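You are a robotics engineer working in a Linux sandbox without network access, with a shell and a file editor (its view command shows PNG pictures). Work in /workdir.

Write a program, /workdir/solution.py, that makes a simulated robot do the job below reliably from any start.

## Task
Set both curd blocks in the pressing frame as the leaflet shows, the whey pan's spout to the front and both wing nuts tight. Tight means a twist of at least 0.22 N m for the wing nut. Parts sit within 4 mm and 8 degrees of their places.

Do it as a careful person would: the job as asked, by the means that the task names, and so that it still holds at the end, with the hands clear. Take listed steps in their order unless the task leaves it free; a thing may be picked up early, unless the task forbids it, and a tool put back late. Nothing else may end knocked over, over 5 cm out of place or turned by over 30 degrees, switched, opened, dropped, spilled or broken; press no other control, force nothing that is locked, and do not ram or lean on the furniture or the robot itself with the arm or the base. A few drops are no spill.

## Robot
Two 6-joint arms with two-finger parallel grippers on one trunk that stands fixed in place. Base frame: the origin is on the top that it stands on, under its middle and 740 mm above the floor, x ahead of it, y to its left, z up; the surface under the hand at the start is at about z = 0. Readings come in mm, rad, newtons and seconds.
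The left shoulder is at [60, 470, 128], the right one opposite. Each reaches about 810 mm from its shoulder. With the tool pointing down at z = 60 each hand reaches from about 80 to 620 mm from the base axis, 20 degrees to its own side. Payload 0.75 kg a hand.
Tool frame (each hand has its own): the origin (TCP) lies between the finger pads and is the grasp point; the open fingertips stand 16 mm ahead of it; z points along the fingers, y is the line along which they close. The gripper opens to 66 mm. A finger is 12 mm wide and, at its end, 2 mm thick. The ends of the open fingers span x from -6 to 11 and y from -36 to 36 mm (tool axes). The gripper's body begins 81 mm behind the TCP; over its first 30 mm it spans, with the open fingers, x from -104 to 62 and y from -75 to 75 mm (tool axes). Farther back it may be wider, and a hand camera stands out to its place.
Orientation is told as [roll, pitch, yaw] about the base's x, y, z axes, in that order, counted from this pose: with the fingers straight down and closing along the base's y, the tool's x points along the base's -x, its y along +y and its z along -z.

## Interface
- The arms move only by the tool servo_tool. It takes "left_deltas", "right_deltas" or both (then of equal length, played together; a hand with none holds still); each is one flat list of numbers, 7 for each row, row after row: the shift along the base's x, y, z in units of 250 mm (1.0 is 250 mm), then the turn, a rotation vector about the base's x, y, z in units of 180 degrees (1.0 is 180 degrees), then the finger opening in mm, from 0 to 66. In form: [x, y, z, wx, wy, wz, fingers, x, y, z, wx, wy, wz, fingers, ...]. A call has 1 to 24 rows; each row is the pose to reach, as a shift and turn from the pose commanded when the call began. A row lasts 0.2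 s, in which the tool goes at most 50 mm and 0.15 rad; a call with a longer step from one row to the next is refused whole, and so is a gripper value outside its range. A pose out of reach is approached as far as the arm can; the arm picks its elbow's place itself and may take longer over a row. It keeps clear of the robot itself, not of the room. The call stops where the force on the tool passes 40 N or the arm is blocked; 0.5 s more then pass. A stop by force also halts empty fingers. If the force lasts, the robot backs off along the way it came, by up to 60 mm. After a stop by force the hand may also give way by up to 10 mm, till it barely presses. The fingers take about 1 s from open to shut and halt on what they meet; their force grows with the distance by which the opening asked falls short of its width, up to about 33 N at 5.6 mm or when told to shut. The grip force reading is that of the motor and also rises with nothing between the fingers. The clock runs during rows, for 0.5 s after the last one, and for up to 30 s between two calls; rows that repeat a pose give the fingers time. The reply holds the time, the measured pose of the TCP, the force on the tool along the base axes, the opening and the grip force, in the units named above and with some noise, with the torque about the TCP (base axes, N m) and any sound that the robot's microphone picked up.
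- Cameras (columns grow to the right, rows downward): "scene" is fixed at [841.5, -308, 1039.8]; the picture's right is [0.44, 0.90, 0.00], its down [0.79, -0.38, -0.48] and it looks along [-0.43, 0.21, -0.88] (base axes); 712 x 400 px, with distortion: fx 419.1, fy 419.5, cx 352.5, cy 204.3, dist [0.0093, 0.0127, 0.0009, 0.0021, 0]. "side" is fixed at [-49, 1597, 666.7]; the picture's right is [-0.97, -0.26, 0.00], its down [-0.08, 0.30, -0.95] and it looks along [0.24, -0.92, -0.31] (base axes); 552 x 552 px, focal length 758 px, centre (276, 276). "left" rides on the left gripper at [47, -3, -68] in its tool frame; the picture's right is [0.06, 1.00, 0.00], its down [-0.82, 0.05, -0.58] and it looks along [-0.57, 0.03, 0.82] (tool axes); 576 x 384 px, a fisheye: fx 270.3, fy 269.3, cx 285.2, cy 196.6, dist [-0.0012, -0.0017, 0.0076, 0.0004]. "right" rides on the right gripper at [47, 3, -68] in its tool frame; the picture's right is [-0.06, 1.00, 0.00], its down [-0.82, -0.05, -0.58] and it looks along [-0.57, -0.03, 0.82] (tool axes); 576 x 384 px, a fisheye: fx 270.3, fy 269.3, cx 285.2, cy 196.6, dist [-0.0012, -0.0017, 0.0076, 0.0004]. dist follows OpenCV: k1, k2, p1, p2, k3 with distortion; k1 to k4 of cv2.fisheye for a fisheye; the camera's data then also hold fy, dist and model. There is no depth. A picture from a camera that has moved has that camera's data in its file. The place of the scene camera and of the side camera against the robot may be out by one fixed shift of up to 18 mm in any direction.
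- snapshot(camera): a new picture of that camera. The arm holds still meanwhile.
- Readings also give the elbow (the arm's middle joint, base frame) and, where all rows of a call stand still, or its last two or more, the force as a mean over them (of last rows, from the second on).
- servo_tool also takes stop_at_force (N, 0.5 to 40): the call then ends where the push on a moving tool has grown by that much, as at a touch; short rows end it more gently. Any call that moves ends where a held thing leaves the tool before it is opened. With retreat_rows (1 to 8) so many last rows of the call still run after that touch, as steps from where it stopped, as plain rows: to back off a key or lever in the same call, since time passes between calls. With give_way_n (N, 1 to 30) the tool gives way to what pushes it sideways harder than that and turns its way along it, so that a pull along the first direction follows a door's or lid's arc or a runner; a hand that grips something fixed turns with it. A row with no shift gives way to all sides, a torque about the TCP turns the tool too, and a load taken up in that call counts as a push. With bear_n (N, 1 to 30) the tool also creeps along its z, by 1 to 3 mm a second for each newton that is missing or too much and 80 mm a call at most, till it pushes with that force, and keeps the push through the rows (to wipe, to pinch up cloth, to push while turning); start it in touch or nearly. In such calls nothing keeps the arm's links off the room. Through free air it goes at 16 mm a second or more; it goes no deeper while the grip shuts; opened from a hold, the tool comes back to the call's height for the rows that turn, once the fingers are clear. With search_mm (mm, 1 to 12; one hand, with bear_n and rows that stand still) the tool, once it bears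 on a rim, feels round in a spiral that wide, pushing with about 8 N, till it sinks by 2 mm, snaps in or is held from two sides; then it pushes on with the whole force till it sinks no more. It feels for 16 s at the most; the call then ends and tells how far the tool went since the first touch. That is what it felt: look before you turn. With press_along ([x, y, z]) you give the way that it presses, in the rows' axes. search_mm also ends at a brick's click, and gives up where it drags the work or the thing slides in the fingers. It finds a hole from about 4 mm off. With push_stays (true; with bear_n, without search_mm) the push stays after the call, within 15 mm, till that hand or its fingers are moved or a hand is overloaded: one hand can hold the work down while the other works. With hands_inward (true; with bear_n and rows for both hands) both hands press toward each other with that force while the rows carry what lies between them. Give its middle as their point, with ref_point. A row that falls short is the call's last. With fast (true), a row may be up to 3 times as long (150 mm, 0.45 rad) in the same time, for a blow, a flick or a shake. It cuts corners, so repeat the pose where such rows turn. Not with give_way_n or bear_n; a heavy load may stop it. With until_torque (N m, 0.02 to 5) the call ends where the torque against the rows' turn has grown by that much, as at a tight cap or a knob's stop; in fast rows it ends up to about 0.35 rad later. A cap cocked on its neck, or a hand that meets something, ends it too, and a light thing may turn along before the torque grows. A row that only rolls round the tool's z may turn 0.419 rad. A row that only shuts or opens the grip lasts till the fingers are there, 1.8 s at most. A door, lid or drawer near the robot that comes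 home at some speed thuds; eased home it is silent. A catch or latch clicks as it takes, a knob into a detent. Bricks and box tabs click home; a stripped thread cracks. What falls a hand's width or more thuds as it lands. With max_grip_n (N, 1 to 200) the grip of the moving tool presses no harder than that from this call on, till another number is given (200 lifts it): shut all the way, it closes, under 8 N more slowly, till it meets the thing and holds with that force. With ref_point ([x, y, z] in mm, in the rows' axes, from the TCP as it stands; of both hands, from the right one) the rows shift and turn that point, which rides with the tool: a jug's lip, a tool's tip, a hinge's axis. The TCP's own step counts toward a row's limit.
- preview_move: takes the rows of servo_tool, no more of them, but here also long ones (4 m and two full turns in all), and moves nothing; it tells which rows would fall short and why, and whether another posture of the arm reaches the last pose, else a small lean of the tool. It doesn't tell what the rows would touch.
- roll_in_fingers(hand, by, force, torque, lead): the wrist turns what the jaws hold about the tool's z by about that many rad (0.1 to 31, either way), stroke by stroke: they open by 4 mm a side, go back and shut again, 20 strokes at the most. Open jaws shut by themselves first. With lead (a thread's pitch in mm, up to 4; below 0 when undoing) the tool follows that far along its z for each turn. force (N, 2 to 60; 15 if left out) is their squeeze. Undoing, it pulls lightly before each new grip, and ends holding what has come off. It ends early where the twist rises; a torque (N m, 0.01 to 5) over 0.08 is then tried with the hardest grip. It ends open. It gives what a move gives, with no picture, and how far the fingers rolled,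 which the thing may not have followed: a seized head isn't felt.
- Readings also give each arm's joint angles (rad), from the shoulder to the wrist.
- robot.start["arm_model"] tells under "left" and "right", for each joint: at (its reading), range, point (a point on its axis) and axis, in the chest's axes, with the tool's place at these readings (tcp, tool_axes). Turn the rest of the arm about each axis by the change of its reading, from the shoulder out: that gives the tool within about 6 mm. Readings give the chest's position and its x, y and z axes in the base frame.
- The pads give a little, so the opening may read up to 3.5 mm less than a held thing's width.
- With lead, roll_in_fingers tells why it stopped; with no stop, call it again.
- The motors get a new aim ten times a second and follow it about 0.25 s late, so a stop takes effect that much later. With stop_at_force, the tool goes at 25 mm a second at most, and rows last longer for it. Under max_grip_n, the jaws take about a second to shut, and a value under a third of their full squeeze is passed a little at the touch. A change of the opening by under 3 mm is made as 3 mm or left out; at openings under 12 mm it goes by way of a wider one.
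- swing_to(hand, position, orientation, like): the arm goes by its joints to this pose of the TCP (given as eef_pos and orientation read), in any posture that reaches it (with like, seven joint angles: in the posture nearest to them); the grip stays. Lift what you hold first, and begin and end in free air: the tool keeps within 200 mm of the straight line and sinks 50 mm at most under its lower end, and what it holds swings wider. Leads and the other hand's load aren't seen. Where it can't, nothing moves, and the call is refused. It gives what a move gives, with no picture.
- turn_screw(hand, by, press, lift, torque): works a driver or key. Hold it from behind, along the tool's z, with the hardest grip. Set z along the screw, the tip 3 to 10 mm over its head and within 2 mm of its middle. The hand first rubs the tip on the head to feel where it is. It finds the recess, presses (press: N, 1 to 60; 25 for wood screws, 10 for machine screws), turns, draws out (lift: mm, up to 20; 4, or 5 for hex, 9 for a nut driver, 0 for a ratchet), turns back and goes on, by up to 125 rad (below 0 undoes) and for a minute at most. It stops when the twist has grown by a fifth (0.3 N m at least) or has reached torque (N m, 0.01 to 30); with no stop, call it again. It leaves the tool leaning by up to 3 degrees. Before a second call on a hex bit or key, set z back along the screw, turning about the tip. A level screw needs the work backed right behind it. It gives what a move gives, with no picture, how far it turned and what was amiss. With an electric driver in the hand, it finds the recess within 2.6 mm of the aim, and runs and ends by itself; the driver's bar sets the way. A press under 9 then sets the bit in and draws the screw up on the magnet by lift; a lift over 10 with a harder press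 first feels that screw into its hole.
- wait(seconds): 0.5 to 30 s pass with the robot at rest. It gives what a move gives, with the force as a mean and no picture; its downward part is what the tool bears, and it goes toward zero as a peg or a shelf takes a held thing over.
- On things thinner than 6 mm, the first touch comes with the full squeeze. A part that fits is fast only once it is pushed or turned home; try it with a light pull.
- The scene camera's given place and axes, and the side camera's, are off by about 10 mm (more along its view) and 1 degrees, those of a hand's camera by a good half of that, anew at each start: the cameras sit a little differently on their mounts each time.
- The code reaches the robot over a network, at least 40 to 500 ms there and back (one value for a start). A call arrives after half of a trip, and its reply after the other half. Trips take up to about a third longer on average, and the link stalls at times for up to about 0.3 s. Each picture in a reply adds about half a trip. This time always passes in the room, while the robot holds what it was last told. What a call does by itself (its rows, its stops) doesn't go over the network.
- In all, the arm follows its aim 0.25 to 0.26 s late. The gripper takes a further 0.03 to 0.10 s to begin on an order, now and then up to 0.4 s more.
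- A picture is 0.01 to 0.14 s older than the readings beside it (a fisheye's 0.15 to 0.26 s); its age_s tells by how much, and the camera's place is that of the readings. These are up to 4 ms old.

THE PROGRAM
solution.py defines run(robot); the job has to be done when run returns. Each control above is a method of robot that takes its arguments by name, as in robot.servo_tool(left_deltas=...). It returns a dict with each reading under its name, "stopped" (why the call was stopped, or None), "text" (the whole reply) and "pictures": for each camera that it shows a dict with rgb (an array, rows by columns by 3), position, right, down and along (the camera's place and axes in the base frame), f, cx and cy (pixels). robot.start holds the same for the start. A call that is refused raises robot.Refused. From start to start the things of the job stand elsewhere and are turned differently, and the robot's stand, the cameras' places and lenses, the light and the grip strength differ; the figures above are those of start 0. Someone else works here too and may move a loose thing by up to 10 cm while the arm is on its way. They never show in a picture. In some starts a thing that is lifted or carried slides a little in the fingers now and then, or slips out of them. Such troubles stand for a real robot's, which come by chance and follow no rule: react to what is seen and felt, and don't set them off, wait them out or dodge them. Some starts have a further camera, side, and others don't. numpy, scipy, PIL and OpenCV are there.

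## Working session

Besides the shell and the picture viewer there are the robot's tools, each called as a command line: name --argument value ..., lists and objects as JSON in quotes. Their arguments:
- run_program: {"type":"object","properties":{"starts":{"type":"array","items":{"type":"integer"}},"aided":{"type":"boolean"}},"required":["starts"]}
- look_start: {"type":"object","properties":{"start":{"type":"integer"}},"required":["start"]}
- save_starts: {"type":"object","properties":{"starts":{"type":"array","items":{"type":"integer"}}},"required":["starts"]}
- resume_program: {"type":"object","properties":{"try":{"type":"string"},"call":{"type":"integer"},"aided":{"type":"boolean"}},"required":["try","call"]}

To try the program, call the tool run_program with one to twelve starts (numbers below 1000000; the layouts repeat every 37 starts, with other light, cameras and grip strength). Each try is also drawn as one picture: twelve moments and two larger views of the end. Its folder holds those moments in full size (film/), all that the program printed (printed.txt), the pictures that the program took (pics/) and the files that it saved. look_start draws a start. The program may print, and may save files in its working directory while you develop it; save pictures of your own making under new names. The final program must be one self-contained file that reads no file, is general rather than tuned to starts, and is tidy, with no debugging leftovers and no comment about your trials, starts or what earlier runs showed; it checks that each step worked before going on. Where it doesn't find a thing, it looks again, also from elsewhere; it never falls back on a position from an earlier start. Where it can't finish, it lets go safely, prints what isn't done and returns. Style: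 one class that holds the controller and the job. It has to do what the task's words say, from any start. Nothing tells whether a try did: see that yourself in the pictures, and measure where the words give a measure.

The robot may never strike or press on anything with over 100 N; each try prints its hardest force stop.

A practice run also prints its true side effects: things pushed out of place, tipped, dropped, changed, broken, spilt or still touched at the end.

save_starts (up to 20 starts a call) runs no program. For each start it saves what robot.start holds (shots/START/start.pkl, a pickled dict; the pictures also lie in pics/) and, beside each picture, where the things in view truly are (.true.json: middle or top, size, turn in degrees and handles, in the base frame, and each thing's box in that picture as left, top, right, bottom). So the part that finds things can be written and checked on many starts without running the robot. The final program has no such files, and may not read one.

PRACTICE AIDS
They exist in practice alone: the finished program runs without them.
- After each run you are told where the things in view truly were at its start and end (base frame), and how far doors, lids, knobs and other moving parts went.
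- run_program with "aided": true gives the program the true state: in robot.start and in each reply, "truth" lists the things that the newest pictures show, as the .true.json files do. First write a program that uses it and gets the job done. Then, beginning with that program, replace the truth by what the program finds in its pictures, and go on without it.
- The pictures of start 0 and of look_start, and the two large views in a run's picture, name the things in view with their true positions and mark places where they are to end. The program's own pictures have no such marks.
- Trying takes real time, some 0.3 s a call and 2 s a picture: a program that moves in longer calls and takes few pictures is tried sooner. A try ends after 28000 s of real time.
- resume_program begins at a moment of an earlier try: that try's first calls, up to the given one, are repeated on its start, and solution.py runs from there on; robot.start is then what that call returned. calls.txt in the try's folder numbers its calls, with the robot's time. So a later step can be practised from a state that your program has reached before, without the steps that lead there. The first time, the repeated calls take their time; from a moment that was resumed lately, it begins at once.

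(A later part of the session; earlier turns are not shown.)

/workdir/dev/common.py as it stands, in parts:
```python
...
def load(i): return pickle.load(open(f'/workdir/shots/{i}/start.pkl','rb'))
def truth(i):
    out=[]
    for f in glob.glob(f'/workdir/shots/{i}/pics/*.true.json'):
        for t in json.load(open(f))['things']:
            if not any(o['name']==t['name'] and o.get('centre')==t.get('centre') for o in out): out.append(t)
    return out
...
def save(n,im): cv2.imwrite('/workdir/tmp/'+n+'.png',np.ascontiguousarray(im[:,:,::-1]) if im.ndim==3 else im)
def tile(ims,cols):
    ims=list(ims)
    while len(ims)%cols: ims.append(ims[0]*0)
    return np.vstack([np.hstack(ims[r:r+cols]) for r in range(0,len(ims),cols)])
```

run_program --starts '[0,4]' --aided true

```text
start 0: the program ran to its end; ended at 168 s after 146 calls; force stops 0; side effects: none; picture: runs/007_start0/film.png
truly, at the start (base frame, mm): whey pan middle [269.0, 236.0, 9.0], turned -96.0 degrees; mould guide middle [424.0, 214.0, 15.0], turned 63.0 degrees; baby mould middle [462.0, -181.0, 33.0], turned 122.0 degrees; curd block middle [348.0, -289.0, 23.0], turned -72.0 degrees; mould follower middle [678.0, -317.0, 18.0], turned -125.0 degrees; press spring middle [270.0, -559.0, 20.0], turned 52.0 degrees; spring pad middle [258.0, -12.0, 9.0], turned 103.0 degrees; baby mould middle [503.0, -342.0, 33.0], turned -9.0 degrees; curd block middle [425.0, -328.0, 23.0], turned -92.0 degrees; mould follower middle [150.0, -351.0, 18.0], turned 15.0 degrees; press spring middle [439.0, -410.0, 20.0], turned 47.0 degrees; spring pad middle [281.0, 426.0, 9.0], turned -151.0 degrees; pressing bar middle [469.0, 384.0, 9.0], turned 2.0 degrees; wing nut middle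 [218.0, -244.0, 13.0], turned -81.0 degrees; wing nut middle [266.0, -344.0, 13.0], turned -109.0 degrees; leaflet middle [664.0, 49.0, 133.0], turned -95.0 degrees
truly, at the end (base frame, mm): whey pan middle [269.0, 236.0, 9.0], turned -96.0 degrees; mould guide middle [424.0, 214.0, 15.0], turned 63.0 degrees; baby mould middle [462.0, -181.0, 33.0], turned 122.0 degrees; curd block middle [348.0, -289.0, 23.0], turned -72.0 degrees; mould follower middle [678.0, -317.0, 18.0], turned -125.0 degrees; press spring middle [270.0, -559.0, 20.0], turned 52.0 degrees; spring pad middle [258.0, -12.0, 9.0], turned 103.0 degrees; baby mould middle [503.0, -342.0, 33.0], turned -9.0 degrees; curd block middle [425.0, -328.0, 23.0], turned -92.0 degrees; mould follower middle [150.0, -351.0, 18.0], turned 15.0 degrees; press spring middle [439.0, -410.0, 20.0], turned 47.0 degrees; spring pad middle [281.0, 426.0, 9.0], turned -151.0 degrees; pressing bar middle [469.0, 384.0, 9.0], turned 2.0 degrees; wing nut middle [218.0, -244.0, 13.0], turned -81.0 degrees; wing nut middle [266.0, -344.0, 13.0], turned -109.0 degrees
517 0.005 1.199 0.037] [3.9, 5.5, 1.7]
(-2, 0, 0) [ 328.3 -101.4  190.3] [ 1.3 -1.4 -9.7] [0.939 0.155 0.    1.522 0.005 1.199 0.04 ] [3.9, 5.7, 1.5]
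(-2, 0, 0) [ 326.6 -100.9  190.1] [ 1.6 -0.9 -9.9] [0.944 0.155 0.    1.524 0.003 1.199 0.044] [4.1, 5.4, 1.0]
(0, 2, 0) [325.6 -99.4 190.2] [ 0.6 -1.4 -9.8] [0.948 0.154 0.    1.525 0.002 1.196 0.047] [3.1, 4.6, 0.9]
(0, 2, 0) [324.7 -99.  190.3] [-0.3 -3.  -9.7] [0.951 0.154 0.    1.525 0.002 1.196 0.051] [-0.2, -0.5, -1.1]
(0, 2, 0) [323.8 -97.6 190.9] [-1.2 -3.6 -9.1] [ 0.955  0.154  0.     1.524 -0.002  1.196  0.056] [-0.3, -0.9, -1.4]
(0, -2, 0) [323.8 -97.5 191.3] [-1.2 -1.5 -8.7] [ 0.955  0.154  0.     1.524 -0.002  1.196  0.056] [0.7, 1.0, -0.2]
(0, -2, 0) [324.  -97.4 190.8] [-1.   0.6 -9.2] [ 0.955  0.154  0.     1.525 -0.002  1.192  0.054] [2.6, 4.6, 1.5]
(0, -2, 0) [324.2 -98.9 189.7] [ -0.8   1.1 -10.3] [ 0.953  0.152  0.     1.529 -0.002  1.19   0.051] [4.3, 5.1, 1.0]
(0, -2, 0) [ 324.4 -101.   189.6] [ -0.6   1.  -10.4] [ 0.949  0.147  0.     1.536 -0.002  1.19   0.047] [3.1, 5.2, 1.2]
(0, 0, 2) [ 324.5 -101.2  189.7] [ -0.5   0.8 -12.3] [ 0.949  0.147  0.     1.536 -0.002  1.19   0.047] [1.2, 3.4, -2.0]
(0, 0, 2) [ 324.7 -101.6  189.9] [ -0.3   0.4 -14.1] [ 0.948  0.147  0.     1.536 -0.002  1.192  0.047] [0.9, 1.7, -1.9]
(0, 0, 2) [ 323.8 -102.6  191. ] [ -1.2  -0.6 -15. ] [ 0.948  0.145  0.     1.534 -0.002  1.199  0.047] [0.3, 0.6, -3.3]
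(0, 0, 2) [ 324.1 -102.4  193.2] [ -0.9  -0.4 -14.8] [ 0.948  0.143  0.     1.529 -0.002  1.206  0.047] [0.7, 0.4, -2.1]
(0, 0, 2) [ 324.6 -102.1  196.9] [ -0.4  -0.1 -13.1] [ 0.948  0.143  0.     1.517 -0.002  1.215  0.047] [-0.1, 0.1, -2.9]
(0, 0, -2) [ 324.6 -102.   197.3] [ -0.4   0.  -10.7] [ 0.948  0.143  0.     1.517 -0.002  1.215  0.047] [1.6, 2.8, 0.0]
(0, 0, -2) [ 325.  -101.5  197.5] [ 0.   0.5 -8.5] [ 0.948  0.143  0.     1.518 -0.002  1.21   0.047] [3.3, 4.2, 0.8]
(0, 0, -2) [ 324.4 -102.2  195.2] [-0.6 -0.2 -8.8] [ 0.948  0.141  0.     1.525 -0.002  1.204  0.047] [3.4, 5.6, 1.7]
(0, 0, -2) [ 324.6 -102.   193.4] [-0.4  0.  -8.6] [ 0.948  0.141  0.     1.532 -0.002  1.197  0.047] [3.6, 5.3, 1.4]
(0, 0, -2) [ 324.4 -102.3  191. ] [-0.6 -0.3 -9. ] [ 0.948  0.141  0.     1.541 -0.002  1.189  0.047] [4.0, 4.6, 2.1]
(0, 0, -2) [ 324.3 -102.5  190. ] [-0.7 -0.5 -8. ] [ 0.948  0.14   0.     1.545 -0.002  1.183  0.047] [4.2, 4.4, 2.0]
(0, 0, -2) [ 324.6 -102.3  189. ] [-0.4 -0.3 -7. ] [ 0.948  0.14   0.     1.55  -0.002  1.178  0.047] [2.5, 4.4, 2.8]

start 4: the program ran to its end; ended at 202 s after 146 calls; force stops 0; side effects: none; picture: runs/007_start4/film.png
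truly, at the start (base frame, mm): whey pan middle [242.0, 311.0, 9.0], turned -84.0 degrees; mould guide middle [439.0, 277.0, 15.0], turned -84.0 degrees; baby mould middle [682.0, -295.0, 33.0], turned 126.0 degrees; curd block middle [330.0, -164.0, 23.0], turned -58.0 degrees; mould follower middle [250.0, 136.0, 18.0], turned -56.0 degrees; press spring middle [574.0, -245.0, 20.0], turned -11.0 degrees; spring pad middle [261.0, 526.0, 9.0], turned -131.0 degrees; baby mould middle [200.0, -387.0, 33.0], turned -57.0 degrees; curd block middle [421.0, -223.0, 23.0], turned 107.0 degrees; mould follower middle [368.0, -379.0, 18.0], turned -77.0 degrees; press spring middle [223.0, 28.0, 20.0], turned -8.0 degrees; spring pad middle [357.0, 410.0, 9.0], turned 27.0 degrees; pressing bar middle [580.0, 425.0, 9.0], turned -64.0 degrees; wing nut middle [210.0, -124.0, 13.0], turned -62.0 degrees; wing nut middle [222.0, -208.0, 13.0], turned -123.0 degrees
truly, at the end (base frame, mm): whey pan middle [242.0, 311.0, 9.0], turned -84.0 degrees; mould guide middle [439.0, 277.0, 15.0], turned -84.0 degrees; baby mould middle [682.0, -295.0, 33.0], turned 126.0 degrees; curd block middle [330.0, -164.0, 23.0], turned -58.0 degrees; mould follower middle [250.0, 136.0, 18.0], turned -56.0 degrees; press spring middle [574.0, -245.0, 20.0], turned -11.0 degrees; spring pad middle [261.0, 526.0, 9.0], turned -131.0 degrees; baby mould middle [200.0, -387.0, 33.0], turned -57.0 degrees; curd block middle [421.0, -223.0, 23.0], turned 107.0 degrees; mould follower middle [368.0, -379.0, 18.0], turned -77.0 degrees; press spring middle [223.0, 28.0, 20.0], turned -8.0 degrees; spring pad middle [357.0, 410.0, 9.0], turned 27.0 degrees; pressing bar middle [580.0, 425.0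, 9.0], turned -64.0 degrees; wing nut middle [210.0, -124.0, 13.0], turned -62.0 degrees; wing nut middle [222.0, -208.0, 13.0], turned -123.0 degrees
 -98.6 186.3] [  0.1   1.4 -13.7] [ 0.956  0.159  0.     1.534 -0.021  1.178  0.059] [3.3, 5.4, 2.5]
(-2, 0, 0) [325.3 -98.7 185.8] [  0.3   1.3 -14.2] [ 0.96   0.155  0.     1.539 -0.023  1.178  0.065] [4.3, 5.7, 2.5]
(0, 2, 0) [324.7 -98.5 186.2] [ -0.3  -0.5 -13.8] [ 0.962  0.155  0.     1.539 -0.024  1.176  0.066] [2.2, 3.5, 0.5]
(0, 2, 0) [324.2 -98.1 186.4] [ -0.8  -2.1 -13.6] [ 0.963  0.154  0.     1.539 -0.024  1.176  0.068] [-0.5, -0.9, -1.4]
(0, 2, 0) [324.2 -96.6 188. ] [ -0.8  -2.6 -12. ] [ 0.965  0.154  0.     1.534 -0.024  1.176  0.07 ] [-1.4, -3.0, -4.0]
(0, -2, 0) [324.3 -96.4 188.4] [ -0.7  -0.4 -11.6] [ 0.965  0.154  0.     1.534 -0.024  1.176  0.07 ] [0.5, 0.0, -0.2]
(0, -2, 0) [324.3 -96.4 188.7] [ -0.7   1.6 -11.3] [ 0.965  0.154  0.     1.534 -0.024  1.176  0.07 ] [1.7, 1.8, 0.2]
(0, -2, 0) [325.  -97.3 188.2] [  0.    2.7 -11.8] [ 0.963  0.154  0.     1.536 -0.024  1.176  0.07 ] [3.7, 5.0, 2.3]
(0, -2, 0) [324.7 -99.8 186.6] [ -0.3   2.2 -13.4] [ 0.96   0.15   0.     1.543 -0.024  1.176  0.068] [4.3, 5.6, 2.6]
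(0, 0, 2) [ 324.7 -100.1  186.8] [ -0.3   1.9 -15.2] [ 0.96   0.15   0.     1.545 -0.024  1.176  0.066] [2.2, 3.6, -1.2]
(0, 0, 2) [ 324.4 -100.6  187.1] [ -0.6   1.4 -16.9] [ 0.96   0.148  0.     1.545 -0.024  1.18   0.066] [-0.6, 1.4, -2.8]
(0, 0, 2) [ 323.8 -101.5  187.7] [ -1.2   0.5 -18.3] [ 0.96   0.147  0.     1.543 -0.024  1.187  0.066] [0.3, 0.0, -2.8]
(0, 0, 2) [ 323.6 -102.1  188.8] [ -1.4  -0.1 -19.2] [ 0.96   0.145  0.     1.541 -0.024  1.192  0.066] [-0.8, 0.6, -4.4]
(0, 0, 2) [ 323.6 -101.9  191.5] [ -1.4   0.1 -18.5] [ 0.96   0.145  0.     1.532 -0.024  1.201  0.066] [-0.4, -0.3, -3.5]
(0, 0, -2) [ 323.7 -101.8  192. ] [ -1.3   0.2 -16. ] [ 0.96   0.145  0.     1.531 -0.024  1.201  0.066] [2.0, 1.8, -1.2]
(0, 0, -2) [ 324.2 -101.3  192.9] [ -0.8   0.7 -13.1] [ 0.96   0.143  0.     1.531 -0.024  1.196  0.066] [3.6, 5.8, 1.6]
(0, 0, -2) [ 324.6 -100.5  192. ] [ -0.4   1.5 -12. ] [ 0.96   0.143  0.     1.536 -0.024  1.187  0.066] [3.4, 4.8, 1.9]
(0, 0, -2) [ 324.6 -100.5  191.5] [ -0.4   1.5 -10.5] [ 0.96   0.143  0.     1.538 -0.024  1.185  0.066] [3.1, 5.5, 2.4]
(0, 0, -2) [ 324.4 -100.7  189.6] [ -0.6   1.3 -10.4] [ 0.96   0.143  0.     1.545 -0.024  1.176  0.066] [3.8, 5.1, 1.6]
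(0, 0, -2) [ 324.3 -101.   188.1] [-0.7  1.  -9.9] [ 0.958  0.141  0.     1.552 -0.024  1.171  0.066] [4.2, 5.0, 1.2]
(0, 0, -2) [ 324.3 -101.4  186.2] [-0.7  0.6 -9.8] [ 0.96   0.141  0.     1.559 -0.024  1.166  0.066] [3.6, 5.3, 2.4]
```

```bash
cd /workdir/dev; cat > geo.py <<'E'
import numpy as np, cv2
from types import SimpleNamespace as NS
from scipy.spatial import ConvexHull
from scipy.spatial.transform import Rotation as Rot
TABLE,WOOD,STEEL,BLUE,WHITE,RED,BLACK,BRASS=range(8)
def pose(p=(0,0,0),R=None):
    T=np.eye(4);T[:3,3]=p
    if R is not None:T[:3,:3]=R
    return T
def inv(T): return pose(-T[:3,:3].T@T[:3,3],T[:3,:3].T)
def xf(T,X): return X@T[:3,:3].T+T[:3,3]
def rot(w): return Rot.from_rotvec(w).as_matrix()
def twist(v): return pose(v[:3],rot(v[3:]))
def untwist(T): return np.r_[T[:3,3],Rot.from_matrix(T[:3,:3]).as_rotvec()]
def unit(v): return v/(np.linalg.norm(v,axis=-1,keepdims=True)+1e-12)
def hull(pts,mat,edges=True):
    pts=np.array(pts,float);H=ConvexHull(pts)
    E=[]
    for i,nb in enumerate(H.neighbors):
        for k,j in enumerate(nb):
            if j>i and H.equations[i,:3]@H.equations[j,:3]<0.9999:
                a,b=sorted(np.delete(H.simplices[i],k)); E.append((a,b))
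    E=sorted(E)
    return NS(tube=False,mat=mat,planes=np.unique(H.equations.round(6),axis=0),edges=pts[np.array(E)] if edges else [],pts=pts)
def box(x0,x1,y0,y1,z0,z1,mat): return hull([(x,y,z) for x in(x0,x1) for y in(y0,y1) for z in(z0,z1)],mat)
def tube(r,z0,z1,mat,bore=0.,at=(0,0)):
    return NS(tube=True,mat=mat,r=r,bore=bore,z0=z0,z1=z1,at=np.array(at,float),pts=np.array([(at[0]+x,at[1]+y,z) for x in(-r,r) for y in(-r,r) for z in(z0,z1)]))
def span(s,o,d):
    """entry and exit of rays o+t d"""
    if not s.tube:
        den=d@s.planes[:,:3].T; num=-(s.planes[:,:3]@o+s.planes[:,3])
        den=np.where(np.abs(den)<1e-9,1e-9,den);t=num/den
        return np.where(den<0,t,-1e9).max(1),np.where(den>0,t,1e9).min(1)
    dz=np.where(np.abs(d[:,2])<1e-9,1e-9,d[:,2]);ta,tb=(s.z0-o[2])/dz,(s.z1-o[2])/dz
    a,b=circ(s.r,o[:2]-s.at,d)
    return np.maximum(a,np.minimum(ta,tb)),np.minimum(b,np.maximum(ta,tb))
def circ(r,o,d):
    A=d[:,0]**2+d[:,1]**2+1e-12;B=d[:,:2]@o;D=B*B-A*(o@o-r*r);q=np.sqrt(np.maximum(D,0))
    return np.where(D>0,(-B-q)/A,1e9),np.where(D>0,(-B+q)/A,-1e9)
def cast(o,d,things):
    with np.errstate(all='ignore'): depth=np.where(d[:,2]<-1e-6,-o[2]/d[:,2],1e6)
    mat=np.zeros(len(d),int);who=np.full(len(d),-1)
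    for k,(solids,T) in enumerate(things):
        oo=xf(inv(T),o);dd=d@T[:3,:3]
        for s in solids:
            c=s.pts.mean(0)-oo;rad=np.linalg.norm(s.pts-s.pts.mean(0),axis=1).max()
            idx=np.nonzero((dd@c)>np.sqrt(max(c@c-rad*rad,0))-(1e9 if c@c<rad*rad else 0))[0]
            if not len(idx): continue
            a,b=span(s,oo,dd[idx])
            if s.tube and s.bore:
                c0,c1=circ(s.bore,oo[:2]-s.at,dd[idx]);a=np.where((a>=c0)&(a<=c1),c1,a)
            hit=(a<b)&(a>0)&(a<depth[idx]);i=idx[hit]
            depth[i]=a[hit];mat[i]=s.mat;who[i]=k
    return depth,mat,who
def contour(solids,eye,step):
    P=[];D=[];S=[]
    def line(a,b,k):
        n=max(1,int(round(np.linalg.norm(b-a)/step-0.01)));f=(np.arange(n)+.5)[:,None]/n
        P.append(a+(b-a)*f);D.append(np.tile(unit(b-a),(n,1)));S.append(np.full(n,k))
    for k,s in enumerate(solids):
        if not s.tube:
            for a,b in s.edges: line(a,b,k)
            continue
        for r in([s.r,s.bore] if s.bore else [s.r]):
            n=max(8,int(2*np.pi*r/step));a=np.arange(n)*2*np.pi/n
            for z in(s.z0,s.z1):
                P.append(np.c_[s.at[0]+r*np.cos(a),s.at[1]+r*np.sin(a),np.full(n,z)]);D.append(np.c_[-np.sin(a),np.cos(a),0*a]);S.append(np.full(n,k))
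        e=eye[:2]-s.at;dist=np.linalg.norm(e)
        if dist>s.r*1.05:
            for sg in(-1,1):
                a=np.arctan2(e[1],e[0])+sg*np.arccos(s.r/dist);c=s.at+s.r*np.array([np.cos(a),np.sin(a)])
                line(np.r_[c,s.z0],np.r_[c,s.z1],k)
    return np.vstack(P),np.vstack(D),np.concatenate(S)
def projc(p,X):
    x,y,z=X[...,0],X[...,1],X[...,2]
    fy=p.get('fy',p['f']); k=p.get('dist',np.zeros(5))
    if p.get('model')=='fisheye':
        r=np.hypot(x,y)+1e-9; t=np.arctan2(r,z); t2=np.minimum(t*t,2.)
        s=t*(1+t2*(k[0]+t2*(k[1]+t2*(k[2]+t2*k[3]))))/r
        a,b=x*s,y*s
    else:
        z=np.maximum(z,1e-3);a,b=x/z,y/z; r2=np.minimum(a*a+b*b,4); s=1+r2*(k[0]+r2*(k[1]+r2*k[4]))
        a,b=a*s+2*k[2]*a*b+k[3]*(r2+2*a*a),b*s+k[2]*(r2+2*b*b)+2*k[3]*a*b
    return np.stack([p['f']*a+p['cx'],fy*b+p['cy']],-1)
def rays(p,uv):
    uv=np.asarray(uv,float);f=np.array([p['f'],p.get('fy',p['f'])]);m=(uv-[p['cx'],p['cy']])/f
    for _ in range(4):
        r=np.linalg.norm(m,axis=-1,keepdims=True)+1e-9
        d=np.concatenate([m*np.sin(r)/r,np.cos(r)],-1) if p.get('model')=='fisheye' else unit(np.concatenate([m,1+0*r],-1))
        m=m+(uv-projc(p,d))/f
    return d
def camT(p):
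    R=np.array([p['right'],p['down'],p['along']],float).T
    u,_,v=np.linalg.svd(R); return pose(p['position'],u@v)
def rz(a): c,s=np.cos(a),np.sin(a); return np.array([[c,-s,0],[s,c,0],[0,0,1.]])
def ry(a): c,s=np.cos(a),np.sin(a); return np.array([[c,0,s],[0,1.,0],[-s,0,c]])
def rx(a): c,s=np.cos(a),np.sin(a); return np.array([[1.,0,0],[0,c,-s],[0,s,c]])
R0=np.diag([-1.,1.,-1.])
def ori2R(o): return Rot.from_euler('xyz',o).as_matrix()@R0
E
cat > t2.py <<'E'
from common import *
from geo import *
d=pickle.load(open('/workdir/runs/007_start0/data.pkl','rb'))
ims=[s['pic']['rgb'] for s in d['shots'] if s['tag']=='finger']
save('a',tile([cv2.resize(ims[i],None,fx=1.5,fy=1.5,interpolation=cv2.INTER_CUBIC) for i in(0,1,3,7)],2))
for s in d['shots']:
    if s['tag']=='finger':
        h=s['cam'];T=pose(s['rep'][h+'_eef_pos'],ori2R(s['rep'][h+'_orientation']))
        print(h,s['rep'][h+'_grip_width'],(inv(T)@camT(s['pic']))[:3].ravel())
E
python3 t2.py
```

```text
right 66.0 [ -0.059  -0.817  -0.574  47.112   0.998  -0.049  -0.033   3.545  -0.001  -0.575   0.818 -68.976]
right 45.1 [ -0.059  -0.817  -0.573  47.108   0.998  -0.048  -0.034   3.643   0.001  -0.575   0.818 -69.044]
right 25.1 [ -0.059  -0.817  -0.573  47.204   0.998  -0.048  -0.034   3.645   0.001  -0.574   0.819 -69.22 ]
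right 0.0 [ -0.059  -0.817  -0.573  47.068   0.998  -0.048  -0.034   3.545   0.     -0.574   0.819 -69.181]
left 66.0 [  0.061  -0.816  -0.574  48.091   0.998   0.05    0.034  -1.835   0.001  -0.575   0.818 -67.958]
left 45.1 [  0.061  -0.817  -0.574  48.005   0.998   0.05    0.036  -2.152  -0.     -0.575   0.818 -67.998]
left 25.1 [  0.061  -0.817  -0.573  48.061   0.998   0.05    0.036  -2.257  -0.001  -0.574   0.819 -68.308]
left 0.0 [  0.061  -0.817  -0.573  48.245   0.998   0.05    0.036  -1.958  -0.001  -0.574   0.819 -68.44 ]
```

View /workdir/tmp/a.png

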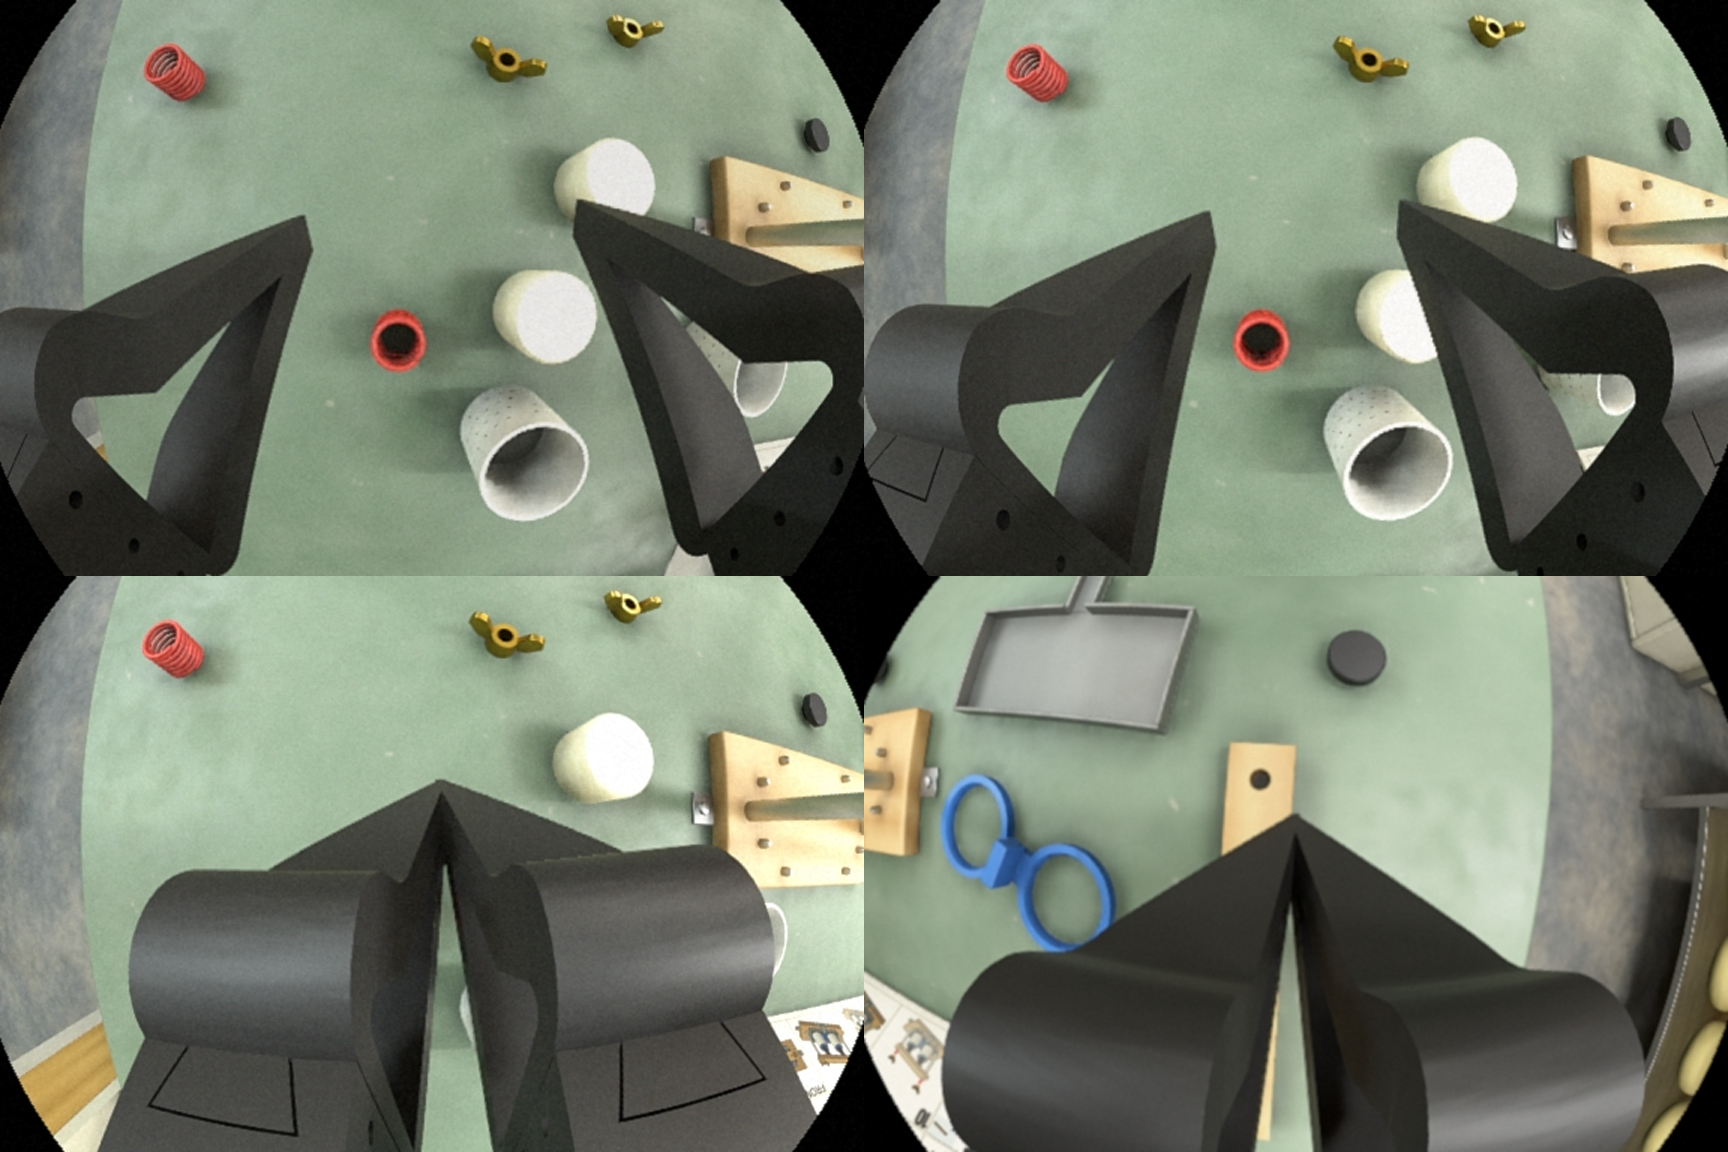

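```bash
cd /workdir/dev; cat > fit0.py <<'E'
from common import *
from geo import *
from scipy.ndimage import map_coordinates
DIM=dict(bx=60,by=135,bz=20,post_y=110,post_r=8,post_z=128,stud_r=5,stud_z=160,p1x=45,p1y=62,p2x=22,p2y=93,pin_r=3,pin_z=29,
 px=41,py=89,pz=18,pw=1.5,pf=1.5,sy=11,sx=75,sz=10,
 gy=48,gr=37,gi=31,gz=8,gbx=12,tx=15,ty=5,tz=30,
 mr=29.5,mi=26.5,mz=66,mf=3,cr=24.5,cz=46,fr=25,fz=10,sr=10,fsz=36,spr=14,spi=11,spz=40,pr=17,pz0=8,pz1=18,psr=10,
 rx=18,ry=128,rz=18,rh=6,rhy=110,nr=10,ni=5,nz=12,wt=2.5,
 fa=-6,fb=6,ft=2,fz0=16,fc=-13,fd=13,fy=25,fy2=25,fi=0)
def shapes(D):
    d=NS(**D);S={}
    S['frame']=[box(-d.bx,d.bx,-d.by,d.by,0,d.bz,WOOD)]+[t for s in(-1,1) for t in(tube(d.post_r,d.bz,d.post_z,STEEL,at=(0,s*d.post_y)),tube(d.stud_r,d.post_z,d.stud_z,STEEL,at=(0,s*d.post_y)))]+[tube(d.pin_r,d.bz,d.pin_z,STEEL,at=(a*x,b*y)) for x,y in((d.p1x,d.p1y),(d.p2x,d.p2y)) for a in(-1,1) for b in(-1,1)]
    w=d.pw
    S['pan']=[box(-d.px+w,d.px-w,-d.py+w,d.py-w,0,d.pf,STEEL),box(d.px-w,d.px,-d.py,d.py,0,d.pz,STEEL)]+[b for s in(-1,1) for b in(box(-d.px+w,d.px-w,s*(d.py-w),s*d.py,0,d.pz,STEEL),box(-d.px,-d.px+w,s*(d.sy-w),s*d.py,0,d.pz,STEEL),box(-d.sx,-d.px,s*(d.sy-w),s*d.sy,0,d.sz,STEEL))]+[box(-d.sx,-d.px+w,-d.sy+w,d.sy-w,0,d.pf,STEEL)]
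    S['guide']=[tube(d.gr,0,d.gz,BLUE,d.gi,(0,s*d.gy)) for s in(-1,1)]+[box(-d.gbx,d.gbx,-16,16,0,d.gz,BLUE),box(-d.tx,d.tx,-d.ty,d.ty,d.gz,d.tz,BLUE)]
    S['mould']=[tube(d.mr,0,d.mz,WHITE,d.mi),tube(d.mi,0,d.mf,WHITE)]
    S['curd']=[tube(d.cr,0,d.cz,WHITE)]
    S['follower']=[tube(d.fr,0,d.fz,BLUE),tube(d.sr,d.fz,d.fsz,BLUE)]
    S['spring']=[tube(d.spr,0,d.spz,RED,d.spi)]
    S['pad']=[tube(d.pr,d.pz0,d.pz1,BLACK),tube(d.psr,0,d.pz0,BLACK)]
    S['bar']=[box(-d.rx,d.rx,-d.ry,d.ry,0,d.rz,WOOD)]+[tube(d.rh,d.rz,d.rz+.1,BLACK,at=(0,s*d.rhy)) for s in(-1,1)]
    S['nut']=[tube(d.nr,0,d.nz,BRASS,d.ni)]+[hull([(x,s*y,z) for x in(-d.wt,d.wt) for y,z in((9,3),(20,8),(25,18),(23,25),(16,24),(9,12))],BRASS) for s in(-1,1)]
    return S
def fingers(D,g):
    d=NS(**D)
    return [hull([(x,s*(g/2+y),z) for x,y,z in((d.fa,0,d.fz0),(d.fb,0,d.fz0),(d.fa,d.ft,d.fz0),(d.fb,d.ft,d.fz0),(d.fc,d.fi,-30),(d.fd,d.fi,-30),(d.fc,d.fy2,-30),(d.fd,d.fy,-30))],BLACK) for s in(-1,1)]
KIND={'whey pan':'pan','mould guide':'guide','baby mould':'mould','curd block':'curd','mould follower':'follower','press spring':'spring','spring pad':'pad','pressing bar':'bar','wing nut':'nut'}
def true_things(tr):
    out=[]
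    for t in tr:
        if t['name'] not in KIND: continue
        k=KIND[t['name']];R=rz(np.radians(t['yaw']+90));p=np.array([*t['centre'][:2],t['foot_top_z'][0]])
        if k=='pan':p=p+R@[17,0,0]
        out.append([k,pose(p,R)])
    return out
PROTO=[(TABLE,[0,0,0],[.35,.04,.05]),(WOOD,[.15,.34,-.2],[.3,.08,.15]),(STEEL,[-.15,.15,.14],[.35,.04,.06]),(BLUE,[-.3,-.4,.68],[.35,.25,.2]),(WHITE,[.35,.15,.1],[.15,.04,.08]),(RED,[-.5,1.3,0],[.4,.35,.25]),(BLACK,[-1.3,.15,.15],[.35,.12,.12]),(BRASS,[-.7,.42,-1.3],[.5,.15,.4])]
def feat(rgb):
    im=cv2.GaussianBlur(rgb.astype(np.float32),(0,0),0.6);L=np.log(im+4)
    F=np.dstack([L.mean(2),L[...,0]-L[...,1],L[...,2]-L[...,1]])
    m=(F[...,1]<-0.04)&(F[...,2]<-0.04)&(F[...,1]>-.4)&(F[...,2]>-.5)&(im[...,1]>70)
    return F-np.median(F[m],0)
def classify(F,proto=None):
    P=np.zeros(F.shape[:2]+(8,),np.float32)
    for m,mu,sd in proto or PROTO:
        P[...,m]+=(1+(((F-np.float32(mu))/np.float32(sd))**2).sum(2)/5)**-4/np.prod(sd)
    return P/(P.sum(2,keepdims=True)+0.01)
def samp(im,uv):
    sh=uv.shape[:-1];uv=uv.reshape(-1,2).astype(np.float32);n=len(uv);pad=-n%256
    uv=np.vstack([uv,np.zeros((pad,2),np.float32)]).reshape(-1,256,2)
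    ch=im.shape[2] if im.ndim==3 else 1
    if ch>4: o=np.dstack([cv2.remap(np.ascontiguousarray(im[...,k:k+4]),uv,None,cv2.INTER_LINEAR,borderMode=cv2.BORDER_REPLICATE) for k in range(0,ch,4)])
    else: o=cv2.remap(im,uv,None,cv2.INTER_LINEAR,borderMode=cv2.BORDER_REPLICATE)
    return o.reshape(-1,ch)[:n].reshape(*sh,ch)
def darkmask(rgb,F):
    m=((F[...,0]<-0.55)&(np.abs(F[...,1]-.15)<.3)&(np.abs(F[...,2]-.15)<.3)).astype(np.uint8)
    m=cv2.morphologyEx(m,cv2.MORPH_OPEN,np.ones((3,3)))
    n,lab,st,_=cv2.connectedComponentsWithStats(m);out=np.zeros_like(m)
    for i in range(1,n):
        if st[i,4]>2500:
            out[lab==i]=1
    for side in(slice(0,288),slice(288,576)):
        o=out[:,side];o[120:]=np.maximum.accumulate(o[120:],0)
    yy,xx=np.mgrid[:384,:576];out[np.hypot(xx-287.5,yy-191.5)>283]=1
    return cv2.dilate(out,np.ones((7,7)))
def prep(pic):
    F=feat(pic['rgb']);return NS(pic=pic,T=camT(pic),F=F,P=classify(F),im=pic['rgb'].astype(np.float32),mask=darkmask(pic['rgb'],F))
def samples(sh,world,k,px=4.):
    solids,T=world[k];eye=xf(inv(T),sh.T[:3,3]);step=max(np.linalg.norm(eye),60)*px/sh.pic['f']
    step=1.3**round(np.log(step)/np.log(1.3))
    X,D,S=contour(solids,eye,step);M=inv(sh.T)@T;Xc=xf(M,X);uv=projc(sh.pic,Xc);t=projc(sh.pic,xf(M,X+.2*D))-uv
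    n=unit(t)[:,::-1]*[1,-1];H,W=sh.im.shape[:2]
    ok=(uv[:,0]>3)&(uv[:,0]<W-4)&(uv[:,1]>3)&(uv[:,1]<H-4)&(Xc[:,2]>5)
    idx=np.nonzero(ok)[0];idx=idx[sh.mask[uv[idx,1].astype(int),uv[idx,0].astype(int)]==0]
    if not len(idx): return None
    q=uv[idx,None]+n[idx,None]*np.array([-2.5,-.7,0,.7,2.5])[:,None]
    dd=rays(sh.pic,q).reshape(-1,3)@sh.T[:3,:3].T
    dep,mat,who=[a.reshape(-1,5) for a in cast(sh.T[:3,3],dd,world)]
    dist=np.linalg.norm(Xc[idx],axis=1)
    vis=(dep[:,2]>dist-.3)&(mat[:,0]==mat[:,1])&(mat[:,3]==mat[:,4])&((who[:,1]==k)|(who[:,3]==k))
    bend=np.abs(dep[:,1]+dep[:,3]-2*dist)>0.35*dist*.7/sh.pic['f']
    vis&=bend|(mat[:,1]!=mat[:,3])
    i=idx[vis]
    return NS(i=i,X=X[i],uv=uv[i],n=n[i],a=mat[vis,1],b=mat[vis,3],step=step,S=S[i],k=k)
def search(sh,s,reach,creases=False):
    off=np.arange(-reach-4,reach+4.01,.5);q=s.uv[:,None]+s.n[:,None]*off[:,None];N=len(q);r=np.arange(N)
    P=samp(sh.P,q);C=samp(sh.im,q);d=P[r,:,s.a]-P[r,:,s.b]
    cs=np.cumsum(d,1);j=np.arange(8,len(off)-8)
    sc=((cs[:,j-1]-cs[:,j-7])-(cs[:,j+6]-cs[:,j]))/12
    G=np.zeros_like(C);G[:,1:-1]=C[:,2:]-C[:,:-2];g=np.linalg.norm(G,axis=2)
    same=s.a==s.b
    sc[same]=np.minimum(g[same][:,j]/25,.9)*(creases)
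    best=np.argmax(sc*np.exp(-.5*(off[j]/(1.5*reach))**2),1);score=sc[r,best];jb=j[best]
    dirn=unit(C[r,jb+4]-C[r,jb-4]);gp=(G*dirn[:,None]).sum(2)
    w=jb[:,None]+np.arange(-3,4);jp=w[r,np.argmax(gp[r[:,None],w],1)]
    w=jp[:,None]+np.arange(-3,4);gg=np.maximum(gp[r[:,None],w]-.5*gp[r,jp][:,None],0)+1e-6
    s.d=(gg*off[w]).sum(1)/gg.sum(1);s.w=np.where(score>.2,np.minimum(score*1.5,1),0)*np.where(same,.5,1);s.m=s.uv+s.n*s.d[:,None]
    return s
def shift(sh,ss,reach=36):
    uv=np.vstack([s.uv for s in ss]);n=np.vstack([s.n for s in ss]);a=np.concatenate([s.a for s in ss]);b=np.concatenate([s.b for s in ss])
    g=np.arange(-reach,reach+1,2);G=np.stack(np.meshgrid(g,g),-1).reshape(-1,2);sc=0
    P=cv2.GaussianBlur(sh.P,(0,0),1.5)*(1-sh.mask[...,None]);H,W=P.shape[:2]
    for sg in(-1,1):
        q=np.round((uv+sg*3*n)[:,None]+G).astype(int);x=np.clip(q[...,0],0,W-1);y=np.clip(q[...,1],0,H-1)
        sc=sc-sg*(P[y,x,a[:,None]]-P[y,x,b[:,None]]).sum(0)
    return G[np.argmax(sc)]
def fitcam(sh,world,coarse=True,creases=False,sig=(8,8,8,.07,.07,.07)):
    T0=sh.T.copy()
    for it,reach in enumerate(([0,10,8,6] if coarse else [])+[4,3,2,2]):
        ss=[s for k in range(len(world)) if (s:=samples(sh,world,k)) and len(s.i)]
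        if reach==0:
            d=shift(sh,ss);sh.T=sh.T@twist(np.array([0,0,0,d[1]/270,-d[0]/270,0]));continue
        for s in ss: search(sh,s,reach,creases and reach<=2)
        X=np.vstack([xf(world[s.k][1],s.X) for s in ss]);m=np.vstack([s.m for s in ss]);n=np.vstack([s.n for s in ss]);w=np.concatenate([s.w for s in ss])
        f=lambda T:((projc(sh.pic,xf(inv(T),X))-m)*n).sum(1)
        for _ in range(3):
            r=f(sh.T);J=np.array([(f(sh.T@twist(e*1e-4))-r)/1e-4 for e in np.eye(6)]).T
            W=w/(1+(r/(.25*reach))**2)**1.5;Pm=np.diag(1/np.array(sig)**2)
            dx=-np.linalg.solve(J.T@(J*W[:,None])+Pm,J.T@(W*r)+Pm@untwist(inv(T0)@sh.T));sh.T=sh.T@twist(dx)
    sh.ss=ss;sh.rms=np.sqrt((W*r*r).sum()/W.sum());sh.inl=(W.sum(),len(W))
def draw(sh,ss,sc=2):
    im=cv2.resize(sh.pic['rgb'],None,fx=sc,fy=sc,interpolation=cv2.INTER_CUBIC)
    for s in ss:
        for u,w,d in zip(s.uv,s.w,s.d): cv2.circle(im,tuple(int(x) for x in((u+.5)*sc-.5)*8),7,(0,255,0) if w>0 and abs(d)<.8 else (255,0,255) if w>0 else (255,0,0),-1,cv2.LINE_AA,3)
    return im
E
cat > t3.py <<'E'
from fit0 import *
import time
d=pickle.load(open('/workdir/runs/007_start0/data.pkl','rb'))
S=shapes(DIM);th=true_things(truth(0))+[['frame',pose([368,-12,0])]]
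world=[(S[k],T) for k,T in th]
ims=[]
for s in d['shots'][4:20:4]+d['shots'][24:32:4]:
    t=time.time();sh=prep(s['pic']);T0=sh.T.copy();fitcam(sh,world);e=untwist(inv(T0)@sh.T);print(e[:3],np.degrees(e[3:]),sh.rms,sh.inl,time.time()-t)
    ims.append(draw(sh,sh.ss,1.5))
save('a',tile(ims,2))
E
python3 t3.py
```

```text
[ -7.791   5.076 -12.527] [-1.763  4.647 -2.611] 0.29733069092050785 (np.float64(161.52806195818533), 782) 0.4320199489593506
[-6.797 -4.036 14.851] [ 3.39   2.665 -2.908] 0.4107658377210381 (np.float64(58.57930294595089), 771) 0.47724175453186035
[-13.925   4.71   -2.661] [ 3.037  3.688 -2.239] 0.2996899358973925 (np.float64(152.77843205959772), 812) 0.4301013946533203
[-31.207  12.716 -20.329] [ 1.613  6.233 -1.337] 0.4122792285925802 (np.float64(69.64034582161084), 798) 0.4530608654022217
[ 2.258 -5.042  5.119] [-0.415 -0.593 -2.664] 0.31987446591609686 (np.float64(255.78877185385733), 882) 0.44695496559143066
[-0.411 -2.031  5.039] [ 1.395  0.441 -2.739] 0.31447026619663715 (np.float64(272.6051747507962), 1133) 0.5513947010040283
```

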